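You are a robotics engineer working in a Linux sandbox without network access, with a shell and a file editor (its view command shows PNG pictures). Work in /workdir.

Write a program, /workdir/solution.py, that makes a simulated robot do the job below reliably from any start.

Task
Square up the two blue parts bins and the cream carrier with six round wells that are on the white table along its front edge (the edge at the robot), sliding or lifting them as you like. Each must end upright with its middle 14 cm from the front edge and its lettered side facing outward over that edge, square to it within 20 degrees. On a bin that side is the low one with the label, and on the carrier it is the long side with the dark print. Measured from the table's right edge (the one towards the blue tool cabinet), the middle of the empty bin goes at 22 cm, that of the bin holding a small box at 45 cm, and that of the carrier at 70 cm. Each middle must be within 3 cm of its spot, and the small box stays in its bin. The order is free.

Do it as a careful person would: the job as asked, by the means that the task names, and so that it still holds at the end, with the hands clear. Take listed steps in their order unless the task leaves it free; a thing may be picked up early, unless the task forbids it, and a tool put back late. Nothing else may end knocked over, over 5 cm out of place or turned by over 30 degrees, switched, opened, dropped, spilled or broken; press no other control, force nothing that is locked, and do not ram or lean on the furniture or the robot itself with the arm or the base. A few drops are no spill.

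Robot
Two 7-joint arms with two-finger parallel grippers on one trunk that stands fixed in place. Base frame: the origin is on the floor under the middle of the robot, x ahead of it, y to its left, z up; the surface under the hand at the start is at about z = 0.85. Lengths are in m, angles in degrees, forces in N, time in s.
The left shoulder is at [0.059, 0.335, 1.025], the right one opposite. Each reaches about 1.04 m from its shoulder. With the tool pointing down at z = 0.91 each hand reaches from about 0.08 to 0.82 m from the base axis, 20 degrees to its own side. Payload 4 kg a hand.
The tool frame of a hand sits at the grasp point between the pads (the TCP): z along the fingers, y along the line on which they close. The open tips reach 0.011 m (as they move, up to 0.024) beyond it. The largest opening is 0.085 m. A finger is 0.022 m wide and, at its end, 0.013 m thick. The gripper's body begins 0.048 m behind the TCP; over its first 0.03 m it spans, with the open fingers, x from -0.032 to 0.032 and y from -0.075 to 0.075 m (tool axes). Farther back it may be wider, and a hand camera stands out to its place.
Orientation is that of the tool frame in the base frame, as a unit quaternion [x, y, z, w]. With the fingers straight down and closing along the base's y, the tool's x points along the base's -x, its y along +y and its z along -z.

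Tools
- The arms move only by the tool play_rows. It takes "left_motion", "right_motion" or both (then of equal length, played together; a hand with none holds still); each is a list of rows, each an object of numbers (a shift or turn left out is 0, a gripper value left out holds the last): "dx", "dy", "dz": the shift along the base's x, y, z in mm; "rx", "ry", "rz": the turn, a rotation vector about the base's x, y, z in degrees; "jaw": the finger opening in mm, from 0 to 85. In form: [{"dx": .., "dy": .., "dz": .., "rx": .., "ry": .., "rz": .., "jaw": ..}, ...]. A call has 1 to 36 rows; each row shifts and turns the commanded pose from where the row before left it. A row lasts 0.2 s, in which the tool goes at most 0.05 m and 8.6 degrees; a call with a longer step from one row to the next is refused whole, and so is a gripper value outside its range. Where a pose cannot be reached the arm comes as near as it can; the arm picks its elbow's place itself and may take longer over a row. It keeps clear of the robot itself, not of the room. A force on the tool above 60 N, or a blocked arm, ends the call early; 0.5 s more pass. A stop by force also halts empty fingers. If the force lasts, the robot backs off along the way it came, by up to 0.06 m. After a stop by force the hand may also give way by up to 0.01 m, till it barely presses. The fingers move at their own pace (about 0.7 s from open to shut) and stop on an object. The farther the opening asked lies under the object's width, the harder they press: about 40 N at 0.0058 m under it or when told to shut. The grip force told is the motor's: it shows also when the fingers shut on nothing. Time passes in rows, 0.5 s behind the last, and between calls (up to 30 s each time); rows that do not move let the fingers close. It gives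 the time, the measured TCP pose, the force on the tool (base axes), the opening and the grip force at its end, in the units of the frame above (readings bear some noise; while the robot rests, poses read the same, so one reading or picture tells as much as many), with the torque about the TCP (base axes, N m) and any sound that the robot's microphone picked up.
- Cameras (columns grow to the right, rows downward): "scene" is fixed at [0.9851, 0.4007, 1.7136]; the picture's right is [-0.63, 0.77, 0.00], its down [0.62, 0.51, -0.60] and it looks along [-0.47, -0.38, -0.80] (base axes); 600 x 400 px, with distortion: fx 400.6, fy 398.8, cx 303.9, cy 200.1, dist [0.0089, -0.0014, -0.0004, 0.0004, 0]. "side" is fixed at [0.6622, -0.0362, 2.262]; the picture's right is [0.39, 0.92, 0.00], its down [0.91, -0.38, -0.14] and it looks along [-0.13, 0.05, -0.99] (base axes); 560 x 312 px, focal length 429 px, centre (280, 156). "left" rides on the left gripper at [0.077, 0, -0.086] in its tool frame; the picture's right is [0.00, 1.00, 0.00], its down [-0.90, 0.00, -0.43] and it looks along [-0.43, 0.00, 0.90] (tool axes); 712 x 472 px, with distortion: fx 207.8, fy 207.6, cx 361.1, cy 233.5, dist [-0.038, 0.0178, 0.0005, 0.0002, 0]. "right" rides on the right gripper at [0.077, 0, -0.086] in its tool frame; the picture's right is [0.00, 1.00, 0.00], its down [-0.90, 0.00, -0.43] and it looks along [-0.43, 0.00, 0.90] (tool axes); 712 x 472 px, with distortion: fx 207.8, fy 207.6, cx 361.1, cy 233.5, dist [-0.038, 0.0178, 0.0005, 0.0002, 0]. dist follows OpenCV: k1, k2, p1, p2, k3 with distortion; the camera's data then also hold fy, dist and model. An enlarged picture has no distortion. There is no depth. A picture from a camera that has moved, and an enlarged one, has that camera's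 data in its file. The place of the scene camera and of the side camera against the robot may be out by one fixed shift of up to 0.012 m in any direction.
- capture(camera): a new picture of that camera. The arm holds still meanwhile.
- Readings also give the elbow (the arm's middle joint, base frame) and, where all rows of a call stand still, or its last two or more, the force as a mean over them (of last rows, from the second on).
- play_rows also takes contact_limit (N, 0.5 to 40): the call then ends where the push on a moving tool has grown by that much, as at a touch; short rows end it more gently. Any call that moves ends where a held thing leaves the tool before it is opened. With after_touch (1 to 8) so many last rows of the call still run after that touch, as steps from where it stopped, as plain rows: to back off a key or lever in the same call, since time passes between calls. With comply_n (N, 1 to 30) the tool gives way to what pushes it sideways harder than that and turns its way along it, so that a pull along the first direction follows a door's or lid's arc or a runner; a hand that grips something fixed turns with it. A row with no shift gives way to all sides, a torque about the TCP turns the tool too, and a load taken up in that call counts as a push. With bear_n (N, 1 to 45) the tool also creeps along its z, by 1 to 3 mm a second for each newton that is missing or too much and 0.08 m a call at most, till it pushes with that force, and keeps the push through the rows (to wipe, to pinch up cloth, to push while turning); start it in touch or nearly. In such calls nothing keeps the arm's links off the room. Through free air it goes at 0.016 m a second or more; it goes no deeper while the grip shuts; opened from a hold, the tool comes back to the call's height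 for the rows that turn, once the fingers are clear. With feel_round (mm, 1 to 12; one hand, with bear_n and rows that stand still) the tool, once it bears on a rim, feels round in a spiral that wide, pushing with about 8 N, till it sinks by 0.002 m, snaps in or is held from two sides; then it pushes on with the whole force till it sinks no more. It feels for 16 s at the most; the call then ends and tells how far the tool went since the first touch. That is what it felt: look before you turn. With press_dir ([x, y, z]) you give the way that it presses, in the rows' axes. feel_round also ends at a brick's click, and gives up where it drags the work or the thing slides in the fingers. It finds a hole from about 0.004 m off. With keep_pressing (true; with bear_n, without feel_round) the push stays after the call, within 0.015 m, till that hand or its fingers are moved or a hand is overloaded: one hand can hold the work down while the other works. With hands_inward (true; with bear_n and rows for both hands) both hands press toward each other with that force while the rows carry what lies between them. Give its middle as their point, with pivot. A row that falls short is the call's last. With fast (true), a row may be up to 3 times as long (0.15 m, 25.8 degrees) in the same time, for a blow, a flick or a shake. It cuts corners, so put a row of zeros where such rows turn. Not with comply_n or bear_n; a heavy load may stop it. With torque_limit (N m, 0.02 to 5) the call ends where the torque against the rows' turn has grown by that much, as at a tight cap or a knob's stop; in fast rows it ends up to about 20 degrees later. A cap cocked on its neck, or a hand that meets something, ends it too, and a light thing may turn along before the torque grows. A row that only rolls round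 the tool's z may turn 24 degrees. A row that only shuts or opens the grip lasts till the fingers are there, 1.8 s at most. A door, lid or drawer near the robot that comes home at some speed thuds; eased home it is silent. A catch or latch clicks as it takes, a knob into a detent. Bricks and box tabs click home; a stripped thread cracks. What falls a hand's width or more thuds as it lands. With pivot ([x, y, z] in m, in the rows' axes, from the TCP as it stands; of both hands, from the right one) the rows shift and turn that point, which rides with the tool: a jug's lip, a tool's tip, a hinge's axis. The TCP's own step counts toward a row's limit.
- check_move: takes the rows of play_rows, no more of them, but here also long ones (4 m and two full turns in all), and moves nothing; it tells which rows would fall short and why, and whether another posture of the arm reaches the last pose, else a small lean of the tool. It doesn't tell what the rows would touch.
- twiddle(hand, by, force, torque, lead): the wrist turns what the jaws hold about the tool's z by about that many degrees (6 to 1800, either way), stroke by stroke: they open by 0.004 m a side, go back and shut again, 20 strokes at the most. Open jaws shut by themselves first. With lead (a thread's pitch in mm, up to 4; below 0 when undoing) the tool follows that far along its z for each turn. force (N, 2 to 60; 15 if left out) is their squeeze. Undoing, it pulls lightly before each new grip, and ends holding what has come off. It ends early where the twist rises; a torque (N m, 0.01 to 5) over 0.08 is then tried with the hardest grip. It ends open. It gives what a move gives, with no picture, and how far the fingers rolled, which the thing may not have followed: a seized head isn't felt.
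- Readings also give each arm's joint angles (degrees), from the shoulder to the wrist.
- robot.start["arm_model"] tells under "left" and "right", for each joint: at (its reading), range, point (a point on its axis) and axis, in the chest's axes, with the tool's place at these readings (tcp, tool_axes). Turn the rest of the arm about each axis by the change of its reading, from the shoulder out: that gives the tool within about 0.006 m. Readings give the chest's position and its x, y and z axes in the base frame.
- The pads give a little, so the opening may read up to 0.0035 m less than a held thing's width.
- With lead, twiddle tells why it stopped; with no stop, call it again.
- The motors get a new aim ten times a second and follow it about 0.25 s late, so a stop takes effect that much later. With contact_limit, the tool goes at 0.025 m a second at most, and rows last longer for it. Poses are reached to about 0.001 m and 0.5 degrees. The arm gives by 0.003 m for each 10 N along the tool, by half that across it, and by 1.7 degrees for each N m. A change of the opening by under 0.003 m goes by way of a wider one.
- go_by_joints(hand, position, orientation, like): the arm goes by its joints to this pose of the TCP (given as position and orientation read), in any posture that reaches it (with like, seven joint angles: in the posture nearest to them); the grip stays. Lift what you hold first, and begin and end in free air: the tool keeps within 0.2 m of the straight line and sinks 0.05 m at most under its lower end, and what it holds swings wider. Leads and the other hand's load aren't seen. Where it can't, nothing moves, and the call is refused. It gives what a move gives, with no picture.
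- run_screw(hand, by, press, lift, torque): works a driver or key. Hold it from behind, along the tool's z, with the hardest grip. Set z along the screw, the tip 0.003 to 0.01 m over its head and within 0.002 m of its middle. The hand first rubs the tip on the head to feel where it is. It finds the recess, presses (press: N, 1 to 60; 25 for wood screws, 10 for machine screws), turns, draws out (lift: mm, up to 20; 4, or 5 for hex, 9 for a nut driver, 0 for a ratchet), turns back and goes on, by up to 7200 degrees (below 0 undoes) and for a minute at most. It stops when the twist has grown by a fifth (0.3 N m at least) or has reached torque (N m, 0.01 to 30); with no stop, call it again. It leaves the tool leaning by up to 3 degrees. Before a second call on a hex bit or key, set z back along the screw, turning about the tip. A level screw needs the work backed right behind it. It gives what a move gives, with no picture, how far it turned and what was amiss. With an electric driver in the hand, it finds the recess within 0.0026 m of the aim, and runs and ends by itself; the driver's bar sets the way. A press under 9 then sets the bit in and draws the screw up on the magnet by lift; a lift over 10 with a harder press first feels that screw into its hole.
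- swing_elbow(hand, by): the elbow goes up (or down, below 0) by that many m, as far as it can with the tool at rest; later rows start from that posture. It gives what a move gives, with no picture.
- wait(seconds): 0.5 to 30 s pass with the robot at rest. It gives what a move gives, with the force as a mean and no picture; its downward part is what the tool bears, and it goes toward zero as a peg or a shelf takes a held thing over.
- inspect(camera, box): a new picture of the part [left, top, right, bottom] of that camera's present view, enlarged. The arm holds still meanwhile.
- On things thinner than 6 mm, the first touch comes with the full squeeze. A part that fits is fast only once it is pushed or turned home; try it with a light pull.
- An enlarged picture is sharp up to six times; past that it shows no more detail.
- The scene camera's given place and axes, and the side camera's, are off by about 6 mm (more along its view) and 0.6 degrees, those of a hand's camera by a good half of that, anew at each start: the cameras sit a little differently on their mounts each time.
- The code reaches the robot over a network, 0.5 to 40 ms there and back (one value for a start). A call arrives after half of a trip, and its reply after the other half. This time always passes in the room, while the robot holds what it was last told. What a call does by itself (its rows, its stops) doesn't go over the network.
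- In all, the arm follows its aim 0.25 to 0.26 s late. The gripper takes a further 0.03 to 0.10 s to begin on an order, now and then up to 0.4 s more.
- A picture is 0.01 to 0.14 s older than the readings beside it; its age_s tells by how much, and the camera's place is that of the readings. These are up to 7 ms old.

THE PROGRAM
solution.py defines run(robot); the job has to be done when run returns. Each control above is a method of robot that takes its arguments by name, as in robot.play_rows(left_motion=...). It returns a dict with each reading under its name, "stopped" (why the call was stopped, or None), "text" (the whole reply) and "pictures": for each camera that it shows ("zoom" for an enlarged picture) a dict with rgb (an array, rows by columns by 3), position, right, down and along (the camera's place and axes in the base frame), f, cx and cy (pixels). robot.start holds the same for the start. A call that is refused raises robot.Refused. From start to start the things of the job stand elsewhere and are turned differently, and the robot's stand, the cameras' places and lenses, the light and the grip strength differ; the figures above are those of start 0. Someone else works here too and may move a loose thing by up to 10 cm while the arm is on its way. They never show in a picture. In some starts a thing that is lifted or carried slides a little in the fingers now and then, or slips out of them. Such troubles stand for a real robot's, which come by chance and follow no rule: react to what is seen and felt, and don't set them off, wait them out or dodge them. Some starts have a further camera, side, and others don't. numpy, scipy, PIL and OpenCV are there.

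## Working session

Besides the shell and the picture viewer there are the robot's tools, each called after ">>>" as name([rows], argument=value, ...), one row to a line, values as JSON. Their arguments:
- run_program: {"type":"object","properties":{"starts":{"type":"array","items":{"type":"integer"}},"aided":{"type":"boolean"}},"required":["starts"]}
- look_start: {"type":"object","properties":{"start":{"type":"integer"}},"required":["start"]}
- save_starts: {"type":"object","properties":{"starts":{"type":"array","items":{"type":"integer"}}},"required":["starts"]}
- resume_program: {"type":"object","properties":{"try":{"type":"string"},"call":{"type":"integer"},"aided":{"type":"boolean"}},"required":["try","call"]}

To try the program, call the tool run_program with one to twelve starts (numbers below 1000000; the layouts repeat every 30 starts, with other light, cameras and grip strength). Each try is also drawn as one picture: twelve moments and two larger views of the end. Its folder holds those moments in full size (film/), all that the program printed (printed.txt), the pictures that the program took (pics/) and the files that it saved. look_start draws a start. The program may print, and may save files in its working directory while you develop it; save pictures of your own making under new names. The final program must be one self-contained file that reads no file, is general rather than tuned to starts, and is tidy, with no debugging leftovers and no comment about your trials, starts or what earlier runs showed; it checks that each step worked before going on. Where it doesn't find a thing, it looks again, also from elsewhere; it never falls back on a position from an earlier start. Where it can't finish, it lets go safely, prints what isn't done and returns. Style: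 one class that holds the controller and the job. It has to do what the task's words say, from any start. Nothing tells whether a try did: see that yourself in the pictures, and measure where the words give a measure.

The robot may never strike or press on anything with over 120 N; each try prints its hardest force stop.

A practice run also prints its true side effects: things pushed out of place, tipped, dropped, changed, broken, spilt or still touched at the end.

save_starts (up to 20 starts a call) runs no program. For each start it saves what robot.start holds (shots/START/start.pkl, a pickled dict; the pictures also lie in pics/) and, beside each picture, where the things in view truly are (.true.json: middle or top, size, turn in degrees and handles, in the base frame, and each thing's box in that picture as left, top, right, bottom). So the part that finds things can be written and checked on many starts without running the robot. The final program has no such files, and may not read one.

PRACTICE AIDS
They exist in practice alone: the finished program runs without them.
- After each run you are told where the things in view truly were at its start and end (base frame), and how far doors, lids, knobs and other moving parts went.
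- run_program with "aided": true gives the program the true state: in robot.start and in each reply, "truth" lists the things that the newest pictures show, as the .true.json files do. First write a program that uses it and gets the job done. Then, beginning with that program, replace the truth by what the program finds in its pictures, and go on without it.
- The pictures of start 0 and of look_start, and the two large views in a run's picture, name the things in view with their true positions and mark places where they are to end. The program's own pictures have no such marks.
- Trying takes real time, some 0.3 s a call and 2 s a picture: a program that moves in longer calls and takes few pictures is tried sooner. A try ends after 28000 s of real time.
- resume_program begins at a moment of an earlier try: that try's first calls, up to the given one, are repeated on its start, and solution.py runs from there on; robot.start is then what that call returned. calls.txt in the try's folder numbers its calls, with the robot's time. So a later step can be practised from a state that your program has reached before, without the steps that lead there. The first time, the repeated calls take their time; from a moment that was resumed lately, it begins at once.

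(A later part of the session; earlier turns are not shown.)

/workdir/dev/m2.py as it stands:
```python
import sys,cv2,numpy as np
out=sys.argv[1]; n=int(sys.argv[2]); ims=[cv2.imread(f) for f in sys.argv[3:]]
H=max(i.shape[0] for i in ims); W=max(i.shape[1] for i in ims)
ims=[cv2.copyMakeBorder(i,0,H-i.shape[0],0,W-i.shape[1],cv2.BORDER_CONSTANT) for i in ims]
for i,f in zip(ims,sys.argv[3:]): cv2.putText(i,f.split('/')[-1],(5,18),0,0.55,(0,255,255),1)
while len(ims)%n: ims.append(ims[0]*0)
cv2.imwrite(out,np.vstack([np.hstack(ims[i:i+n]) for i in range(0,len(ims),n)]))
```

>>> run_program(starts=[9], aided=true)

```text
start 9: the program ran to its end; ended at 64 s after 50 calls; force stops 0; side effects: none; picture: runs/005_start9/film.png
truly, at the start (base frame, m): blue parts bin middle [0.514, -0.055, 0.899], turned -40.0 degrees; white table top [0.953, 0.257, 0.85], turned -90.0 degrees; blue parts bin middle [0.561, -0.277, 0.899], turned -66.0 degrees; cylinder carrier middle [0.562, 0.371, 0.865], turned -40.0 degrees; small screw box middle [0.505, -0.053, 0.894], turned -58.0 degrees; black cylinder middle [0.71, 0.067, 0.909], turned 21.0 degrees; black cylinder middle [0.76, 0.12, 0.909], turned -16.0 degrees; black cylinder middle [0.761, 0.014, 0.909], turned 58.0 degrees; black cylinder middle [0.809, 0.174, 0.909], turned -53.0 degrees
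truly, at the end (base frame, m): blue parts bin middle [0.382, 0.022, 0.899], turned -90.0 degrees; white table top [0.953, 0.257, 0.85], turned -90.0 degrees; blue parts bin middle [0.381, -0.209, 0.899], turned -90.0 degrees; cylinder carrier middle [0.382, 0.27, 0.865], turned -90.0 degrees; small screw box middle [0.377, 0.03, 0.894], turned -108.0 degrees; black cylinder middle [0.71, 0.067, 0.909], turned 21.0 degrees; black cylinder middle [0.76, 0.12, 0.909], turned -16.0 degrees
truly, parts that move: emergency stop button slides from 0 (shut) to 5 (open) mm: 0 at the start, 0 to 0 on the way, 0 at the end; loose back film margin turns from -100 (shut) to 100 (open) degrees: -0 at the start, -0 to -0 on the way, -0 at the end; loose front film margin turns from -100 (shut) to 100 (open) degrees: 0.1 at the start, 0.1 to 0.1 on the way, 0.1 at the end
4  0.1] [1.0e-01 1.0e-01 1.4e+02] F [-2.2, -1.4, 0.9] [-0.11, 0.09, -0.09] gap 0.028 35.6 [56.5, 46.2] ['left_mean force', 'right_mean force']
    [('blue parts', [0.382, 0.022, 0.899], -90.0, 0), ('blue parts', [0.381, -0.209, 0.899], -90.0, 0), ('cylinder c', [0.563, 0.372, 0.865], -40.0, 0), ('small scre', [0.377, 0.03, 0.894], -108.0, 0)]
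56.0 left [0.562 0.371 0.9  ] 140 None err [ 2.6 -0.6 -0.1] [-0.0e+00  1.0e-01  1.4e+02] F [-0.2, -0.6, -7.2] [0.0, -0.01, 0.02] gap 0.0266 35.1 [58.7, 46.0] ['left_mean force', 'right_mean force']
    [('blue parts', [0.382, 0.022, 0.899], -90.0, 0), ('blue parts', [0.381, -0.209, 0.899], -90.0, 0), ('cylinder c', [0.565, 0.37, 0.878], -40.0, 5), ('small scre', [0.377, 0.03, 0.894], -108.0, 0)]
60.0 left [0.38 0.27 0.9 ] 90 None err [ 1.4 -0.3 -0.4] [ 0.   0.  90.1] F [-0.1, -0.2, -7.0] [-0.02, 0.02, 0.01] gap 0.0266 36.1 [45.0, 74.0] ['left_mean force', 'right_mean force']
    [('blue parts', [0.382, 0.022, 0.899], -90.0, 0), ('blue parts', [0.381, -0.209, 0.899], -90.0, 0), ('cylinder c', [0.381, 0.269, 0.878], -90.0, 5), ('small scre', [0.377, 0.03, 0.894], -108.0, 0)]
61.6 left [0.38  0.27  0.881] 90 stopped in row 4 (left hand): the force on the tool changed by as much as was asked; the commanded pose now lies on the row's line, as far along as the tool got err [ 2.6 -0.6  5.1] [-0.  -0.5 90.2] F [-1.4, -0.5, -4.8] [0.28, -0.18, 0.09] gap 0.0264 35.8 [42.5, 72.4] ['stopped in row 4 (left hand)']
time: 61.6
left_position: [0.3826, 0.2694, 0.8861]
left_orientation: [0.708, -0.706, -0.003, -0.003]
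left_force: [-1.4, -0.5, -4.8]
left_ft_torque: [0.28, -0.18, 0.09]
left_finger_gap: 0.0264
left_gripper_force: 35.8
left_joint angles: [0.2, 17.0, -13.2, 121.2, 6.3, 42.5, 72.4]
left_elbow: [0.1814, 
    [('blue parts', [0.382, 0.022, 0.899], -90.0, 0), ('blue parts', [0.381, -0.209, 0.899], -90.0, 0), ('cylinder c', [0.383, 0.27, 0.865], -90.0, 0), ('small scre', [0.377, 0.03, 0.894], -108.0, 0)]
62.9 left [0.3826 0.2694 0.8861] 90 None err [0.  0.1 0.1] [ 0.2 -0.  90.1] F [-0.1, -0.5, -0.7] [0.04, -0.03, -0.02] gap 0.0552 0.0 [42.6, 73.3] ['left_mean force', 'right_mean force']
64.4 left [0.38 0.27 1.05] 90 None err [-0.1 -1.5 -0.1] [-0.2  0.  90. ] F [-0.5, -0.1, -1.0] [-0.02, -0.01, -0.02] gap 0.0552 0.0 [74.1, 78.2] []
    [('blue parts', [0.382, 0.022, 0.899], -90.0, 0), ('blue parts', [0.381, -0.209, 0.899], -90.0, 0), ('cylinder c', [0.382, 0.27, 0.865], -90.0, 0), ('small scre', [0.377, 0.03, 0.894], -108.0, 0)]
```

```bash
cd /workdir; cut -c1-300 runs/005_start9/printed.txt | grep -v '^left_\|^right_\|^time'; P=runs/005_start9/pics; python3 dev/m2.py dev/m.png 3 $(ls $P/*.png | tail -n +5 | head -12)
```

```text
1.8 left [0.4 0.4 1.1] 30 None err [1.5 0.4 0.1] [-0.2  0.2 30. ] F [0.9, 0.9, -0.3] [-0.03, 0.04, 0.01] gap 0.0853 0.0 [83.9, 160.8] []
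6.3 right [ 0.5926 -0.3357  1.02  ] -156 None err [-0.   0.6  0.6] [  -0.    -0.2 -156.1] F [0.0, -0.1, -1.4] [-0.02, 0.04, 0.01] gap 0.0397 0.1 [80.9, 22.0] []
    [('blue parts', [0.514, -0.055, 0.899], -40.0, 0), ('blue parts', [0.561, -0.277, 0.899], -66.0, 0), ('cylinder c', [0.562, 0.371, 0.865], -40.0, 0), ('small scre', [0.505, -0.053, 0.894], -58.0, 0)]
7.3 right [ 0.5926 -0.3357  0.983 ] -156 None err [ 0.1 -0.9  0.1] [ 1.00e-01 -1.00e-01 -1.56e+02] F [0.4, 0.1, -1.0] [0.01, 0.02, 0.02] gap 0.0397 0.1 [74.8, 21.9] []
10.2 right [ 0.5926 -0.3357  0.938 ] -156 None err [-0.9  0.1  1.4] [ 1.00e-01 -1.00e-01 -1.56e+02] F [0.7, -0.2, 0.4] [-0.01, 0.02, -0.01] gap 0.0397 0.1 [67.8, 21.5] ['left_mean force', 'right_mean force']
11.6 right [ 0.5926 -0.3357  0.938 ] -156 None err [-1.   0.1  1.5] [-0.00e+00 -1.00e-01 -1.56e+02] F [-0.1, 0.0, 0.4] [-0.04, 0.19, 0.0] gap 0.0027 31.8 [67.8, 21.6] ['left_mean force', 'right_mean force']
12.9 right [ 0.5926 -0.3357  0.938 ] -156 None err [-1.   0.1  1.6] [  -0.    -0.2 -156. ] F [-0.3, 0.1, 0.5] [0.05, -0.04, -0.02] gap 0.0027 31.1 [67.8, 21.6] ['left_mean force', 'right_mean force']
    [('blue parts', [0.514, -0.055, 0.899], -40.0, 0), ('blue parts', [0.56, -0.276, 0.899], -66.0, 0), ('cylinder c', [0.562, 0.371, 0.865], -40.0, 0), ('small scre', [0.505, -0.053, 0.894], -58.0, 0)]
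15.1 right [ 0.5926 -0.3357  0.953 ] -156 None err [-0.2 -0.1  1.5] [   0.2   -0.2 -156. ] F [0.1, 0.6, -1.4] [-0.06, -0.07, -0.02] gap 0.0027 30.9 [70.1, 21.5] ['left_mean force', 'right_mean force']
    [('blue parts', [0.514, -0.055, 0.899], -40.0, 0), ('blue parts', [0.561, -0.276, 0.913], -66.0, 0), ('cylinder c', [0.562, 0.371, 0.865], -40.0, 0), ('small scre', [0.505, -0.053, 0.894], -58.0, 0)]
19.3 right [ 0.385  -0.2765  0.953 ] -180 None err [ 0.7 -0.5  0.8] [ 1.000e-01 -1.000e-01 -1.799e+02] F [-0.1, 0.3, -1.9] [-0.06, 0.01, 0.01] gap 0.0027 30.7 [56.0, -10.3] ['left_mean force', 'right_mean force']
    [('blue parts', [0.513, -0.052, 0.899], -41.0, 0), ('blue parts', [0.381, -0.21, 0.913], -90.0, 0), ('cylinder c', [0.562, 0.371, 0.865], -40.0, 0), ('small scre', [0.504, -0.05, 0.894], -59.0, 0)]
20.9 right [ 0.385  -0.2765  0.934 ] -180 stopped in row 4 (right hand): the force on the tool changed by as much as was asked; the commanded pose now lies on the row's line, as far along as the tool got err [ 0.1 -0.2  5.8] [-0.000e+00 -1.000e-01 -1.799e+02] F [-0.8, -0.2, 2.4] [-0.04, -0.08, -0.02
    [('blue parts', [0.513, -0.052, 0.899], -41.0, 0), ('blue parts', [0.381, -0.209, 0.899], -90.0, 0), ('cylinder c', [0.562, 0.371, 0.865], -40.0, 0), ('small scre', [0.504, -0.05, 0.894], -59.0, 0)]
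22.1 right [ 0.3851 -0.2767  0.9398] -180 None err [ 0.   0.  -0.1] [-0.000e+00 -1.000e-01 -1.799e+02] F [-0.8, 0.4, 0.4] [0.0, 0.01, 0.04] gap 0.0399 0.0 [53.1, -10.2] ['left_mean force', 'right_mean force']
23.2 right [ 0.385  -0.2765  1.05  ] -180 None err [ 0.6 -0.5 -0.8] [ 0.000e+00  1.000e-01 -1.799e+02] F [0.6, -0.3, 1.0] [0.03, -0.02, -0.01] gap 0.0399 0.1 [74.0, -9.3] []
    [('blue parts', [0.513, -0.052, 0.899], -41.0, 0), ('blue parts', [0.381, -0.209, 0.899], -90.0, 0), ('cylinder c', [0.562, 0.371, 0.865], -40.0, 0), ('small scre', [0.504, -0.05, 0.894], -59.0, 0)]
25.2 right [ 0.5746 -0.0863  1.02  ] -130 None err [-0.4  0.2 -0.9] [  -0.    -0.4 -129.8] F [0.6, -0.2, 0.7] [0.01, 0.03, -0.02] gap 0.0299 0.0 [85.6, 19.0] []
    [('blue parts', [0.513, -0.052, 0.899], -41.0, 0), ('blue parts', [0.381, -0.209, 0.899], -90.0, 0), ('cylinder c', [0.562, 0.371, 0.865], -40.0, 0), ('small scre', [0.504, -0.05, 0.894], -59.0, 0)]
26.1 right [ 0.5746 -0.0863  0.983 ] -130 None err [ 0.5 -0.8  0.5] [-0.000e+00 -1.000e-01 -1.299e+02] F [-0.2, 0.1, 1.0] [-0.01, -0.01, 0.03] gap 0.0299 0.1 [79.4, 18.5] []
29.0 right [ 0.5746 -0.0863  0.938 ] -130 None err [-0.5 -0.4 -0.9] [   0.    -0.3 -129.9] F [0.2, 0.6, -0.1] [0.01, -0.02, 0.01] gap 0.0299 0.1 [72.3, 17.8] ['left_mean force', 'right_mean force']
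30.1 right [ 0.5746 -0.0863  0.938 ] -130 None err [-0.4 -0.3 -0.8] [ 1.000e-01 -2.000e-01 -1.302e+02] F [0.3, -0.2, -0.2] [0.03, 0.01, -0.08] gap 0.0031 30.8 [72.2, 17.7] ['left_mean force', 'right_mean force']
31.5 right [ 0.5746 -0.0863  0.938 ] -130 None err [-0.5 -0.5 -0.8] [-0.000e+00 -1.000e-01 -1.299e+02] F [0.5, -1.1, 0.9] [0.07, -0.1, 0.03] gap 0.0027 31.0 [72.2, 17.8] ['left_mean force', 'right_mean force']
    [('blue parts', [0.513, -0.053, 0.899], -40.0, 0), ('blue parts', [0.381, -0.209, 0.899], -90.0, 0), ('cylinder c', [0.562, 0.371, 0.865], -40.0, 0), ('small scre', [0.504, -0.051, 0.894], -58.0, 0)]
33.7 right [ 0.5746 -0.0863  0.953 ] -130 None err [-0.5  0.7 -0.1] [ 3.000e-01 -1.000e-01 -1.299e+02] F [-0.5, -0.7, -3.2] [-0.09, -0.17, -0.04] gap 0.0027 31.3 [74.3, 17.7] ['left_mean force', 'right_mean force']
    [('blue parts', [0.513, -0.052, 0.914], -40.0, 1), ('blue parts', [0.381, -0.209, 0.899], -90.0, 0), ('cylinder c', [0.562, 0.371, 0.865], -40.0, 0), ('small scre', [0.504, -0.05, 0.908], -58.0, 1)]
37.5 right [ 0.395  -0.0465  0.953 ] -180 None err [ 1.2 -0.7 -0.7] [   0.2   -0.2 -179.8] F [0.7, -0.7, -2.6] [-0.17, -0.05, 0.02] gap 0.0027 31.6 [61.7, -42.2] ['left_mean force', 'right_mean force']
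    [('blue parts', [0.382, 0.021, 0.913], -90.0, 1), ('blue parts', [0.381, -0.209, 0.899], -90.0, 0), ('cylinder c', [0.562, 0.371, 0.865], -40.0, 0), ('small scre', [0.377, 0.029, 0.908], -108.0, 1)]
39.2 right [ 0.395  -0.0465  0.934 ] -180 stopped in row 4 (right hand): the force on the tool changed by as much as was asked; the commanded pose now lies on the row's line, as far along as the tool got err [ 0.9 -0.3  3.6] [-1.000e-01 -1.000e-01 -1.798e+02] F [-0.3, 0.2, -2.0] [-0.08, -0.07, -0.02
    [('blue parts', [0.382, 0.022, 0.899], -90.0, 0), ('blue parts', [0.381, -0.209, 0.899], -90.0, 0), ('cylinder c', [0.562, 0.371, 0.865], -40.0, 0), ('small scre', [0.377, 0.03, 0.894], -108.0, 0)]
40.2 right [ 0.3959 -0.0468  0.9376] -180 None err [0.2 0.  0.2] [  0.    0.  179.7] F [-0.5, 0.3, 0.0] [-0.02, 0.01, 0.03] gap 0.0298 0.0 [59.0, -42.7] ['left_mean force', 'right_mean force']
41.4 right [ 0.395  -0.0465  1.05  ] -180 None err [ 0.7  0.3 -0.5] [-1.000e-01 -0.000e+00  1.797e+02] F [-1.5, 0.3, -0.9] [0.0, -0.05, 0.01] gap 0.0298 0.1 [77.9, -42.1] []
    [('blue parts', [0.382, 0.022, 0.899], -90.0, 0), ('blue parts', [0.381, -0.209, 0.899], -90.0, 0), ('cylinder c', [0.562, 0.371, 0.865], -40.0, 0), ('small scre', [0.377, 0.03, 0.894], -108.0, 0)]
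43.7 right [ 0.4 -0.4  1.1] -180 None err [ 0.2 -0.1  1.4] [ -0.2  -0.  179.7] F [-0.1, -0.1, 0.6] [0.05, -0.03, 0.0] gap 0.0298 0.1 [84.0, 13.1] []
47.2 left [0.562 0.371 1.02 ] 140 None err [ 1.8 -2.4 -0.2] [-0.0e+00  1.0e-01  1.4e+02] F [-0.4, -0.3, 0.0] [-0.01, -0.05, -0.05] gap 0.0554 0.0 [77.6, 45.8] []
    [('blue parts', [0.382, 0.022, 0.899], -90.0, 0), ('blue parts', [0.381, -0.209, 0.899], -90.0, 0), ('cylinder c', [0.562, 0.371, 0.865], -40.0, 0), ('small scre', [0.377, 0.03, 0.894], -108.0, 0)]
48.4 left [0.562 0.371 0.93 ] 140 None err [ 2.3 -0.7 -0.7] [-0.0e+00  1.0e-01  1.4e+02] F [-0.6, -0.3, 0.9] [0.02, -0.03, 0.04] gap 0.0554 0.0 [63.2, 46.0] []
51.3 left [0.562 0.371 0.885] 140 None err [ 3.1 -0.1 -0.2] [-0.0e+00  1.0e-01  1.4e+02] F [-0.6, -0.1, 0.0] [0.01, -0.01, -0.02] gap 0.0554 0.1 [56.5, 46.1] ['left_mean force', 'right_mean force']
52.5 left [0.562 0.371 0.885] 140 None err [ 2.9 -0.5  0.1] [-0.0e+00  1.0e-01  1.4e+02] F [-1.2, -1.8, 0.3] [0.08, -0.11, -0.03] gap 0.0286 35.5 [56.6, 46.1] ['left_mean force', 'right_mean force']
53.8 left [0.562 0.371 0.885] 140 None err [ 2.9 -0.4  0.1] [1.0e-01 1.0e-01 1.4e+02] F [-2.2, -1.4, 0.9] [-0.11, 0.09, -0.09] gap 0.028 35.6 [56.5, 46.2] ['left_mean force', 'right_mean force']
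    [('blue parts', [0.382, 0.022, 0.899], -90.0, 0), ('blue parts', [0.381, -0.209, 0.899], -90.0, 0), ('cylinder c', [0.563, 0.372, 0.865], -40.0, 0), ('small scre', [0.377, 0.03, 0.894], -108.0, 0)]
56.0 left [0.562 0.371 0.9  ] 140 None err [ 2.6 -0.6 -0.1] [-0.0e+00  1.0e-01  1.4e+02] F [-0.2, -0.6, -7.2] [0.0, -0.01, 0.02] gap 0.0266 35.1 [58.7, 46.0] ['left_mean force', 'right_mean force']
    [('blue parts', [0.382, 0.022, 0.899], -90.0, 0), ('blue parts', [0.381, -0.209, 0.899], -90.0, 0), ('cylinder c', [0.565, 0.37, 0.878], -40.0, 5), ('small scre', [0.377, 0.03, 0.894], -108.0, 0)]
60.0 left [0.38 0.27 0.9 ] 90 None err [ 1.4 -0.3 -0.4] [ 0.   0.  90.1] F [-0.1, -0.2, -7.0] [-0.02, 0.02, 0.01] gap 0.0266 36.1 [45.0, 74.0] ['left_mean force', 'right_mean force']
    [('blue parts', [0.382, 0.022, 0.899], -90.0, 0), ('blue parts', [0.381, -0.209, 0.899], -90.0, 0), ('cylinder c', [0.381, 0.269, 0.878], -90.0, 5), ('small scre', [0.377, 0.03, 0.894], -108.0, 0)]
61.6 left [0.38  0.27  0.881] 90 stopped in row 4 (left hand): the force on the tool changed by as much as was asked; the commanded pose now lies on the row's line, as far along as the tool got err [ 2.6 -0.6  5.1] [-0.  -0.5 90.2] F [-1.4, -0.5, -4.8] [0.28, -0.18, 0.09] gap 0.0264 35.8 [42.5, 72.4
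    [('blue parts', [0.382, 0.022, 0.899], -90.0, 0), ('blue parts', [0.381, -0.209, 0.899], -90.0, 0), ('cylinder c', [0.383, 0.27, 0.865], -90.0, 0), ('small scre', [0.377, 0.03, 0.894], -108.0, 0)]
62.9 left [0.3826 0.2694 0.8861] 90 None err [0.  0.1 0.1] [ 0.2 -0.  90.1] F [-0.1, -0.5, -0.7] [0.04, -0.03, -0.02] gap 0.0552 0.0 [42.6, 73.3] ['left_mean force', 'right_mean force']
64.4 left [0.38 0.27 1.05] 90 None err [-0.1 -1.5 -0.1] [-0.2  0.  90. ] F [-0.5, -0.1, -1.0] [-0.02, -0.01, -0.02] gap 0.0552 0.0 [74.1, 78.2] []
    [('blue parts', [0.382, 0.022, 0.899], -90.0, 0), ('blue parts', [0.381, -0.209, 0.899], -90.0, 0), ('cylinder c', [0.382, 0.27, 0.865], -90.0, 0), ('small scre', [0.377, 0.03, 0.894], -108.0, 0)]
```

View /workdir/runs/005_start9/film.png

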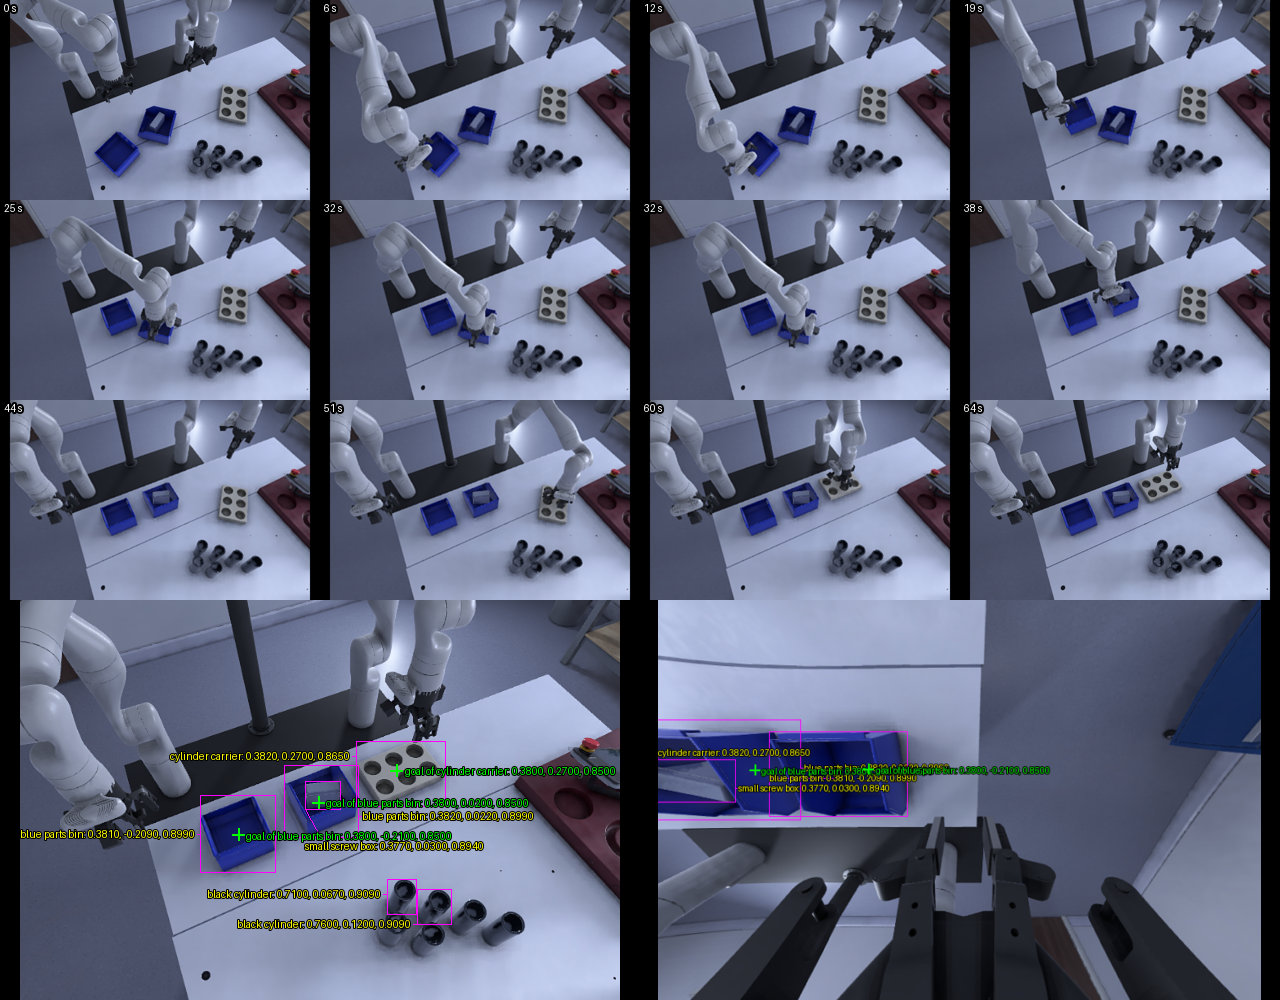

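View /workdir/dev/m.png

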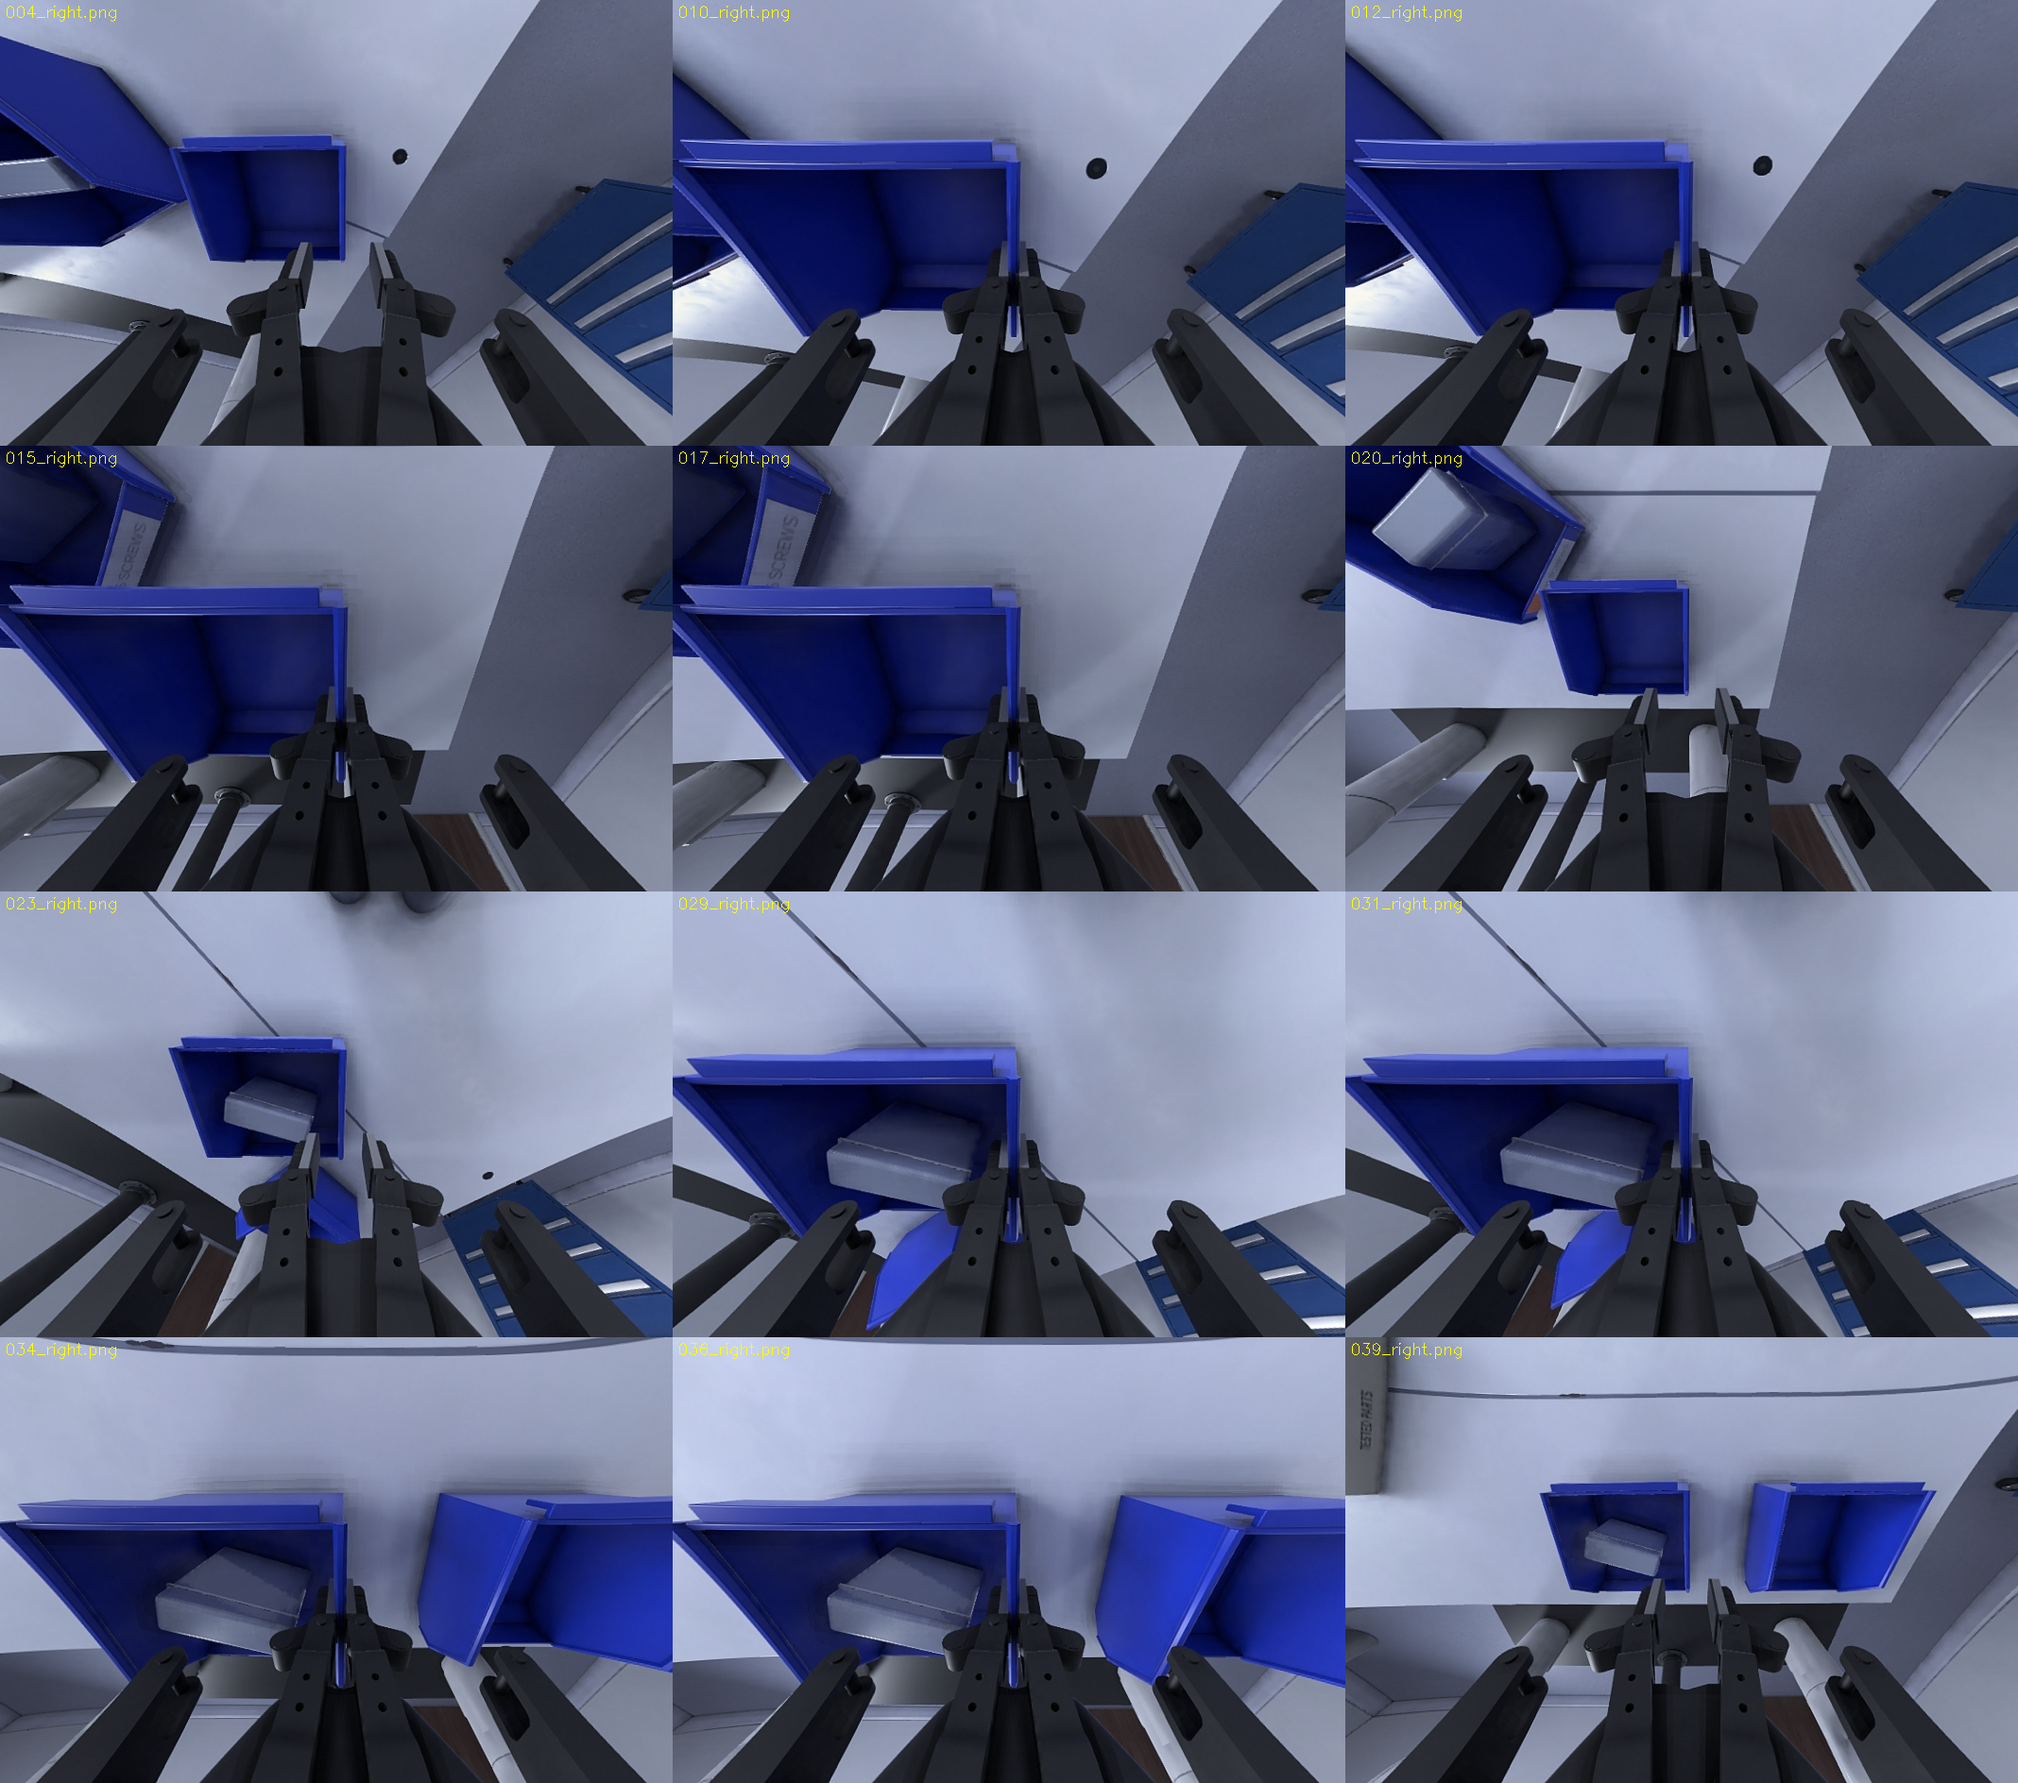

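```bash
cd /workdir; cat > solution.py <<'E'
import numpy as np, pickle
from scipy.spatial.transform import Rotation as R
DOWN=R.from_quat([0,1,0,0])
def run(robot):
    st={'r':robot.start}
    def ori(a): return R.from_euler('ZYX',a,degrees=True)*DOWN
    def pose(h):
        r=st['r']; return np.r_[r[h+'_position'],(R.from_quat(r[h+'_orientation'])*DOWN.inv()).as_euler('ZYX',degrees=True)]
    def move(**t):
        a={h:pose(h) for h in t}
        n=max(int(max(1,np.ceil(np.linalg.norm(np.array(t[h][:3])-a[h][:3])/.04),np.ceil(np.linalg.norm(np.array(t[h][3:])-a[h][3:])/7.5))) for h in t)
        rows={}
        for h in t:
            P=np.linspace(a[h],t[h],n+1)
            rows[h+'_motion']=[dict(zip(['dx','dy','dz','rx','ry','rz'],map(float,np.r_[(q[:3]-p[:3])*1000,np.degrees((ori(q[3:])*ori(p[3:]).inv()).as_rotvec())]))) for p,q in zip(P,P[1:])]+[{}]
        st['r']=robot.play_rows(**rows)
        for h in t: print(h,st['r']['stopped'],np.round(pose(h)-t[h],3),st['r'][h+'_joint angles'])
    log=[]
    def cap(h):
        r=robot.capture(camera=h); log.append((h,r,st['r']))
    move(right=[.45,-.22,1.18,-10,0,0],left=[.45,.25,1.18,10,0,0]); cap('right'); cap('left')
    move(right=[.57,-.16,1.18,-10,-22,0],left=[.57,.25,1.18,10,-22,0]); cap('right'); cap('left')
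    pickle.dump((robot.start['truth'],log),open('log.pkl','wb'))
    print('.')
E
```

```text
(no output)
```

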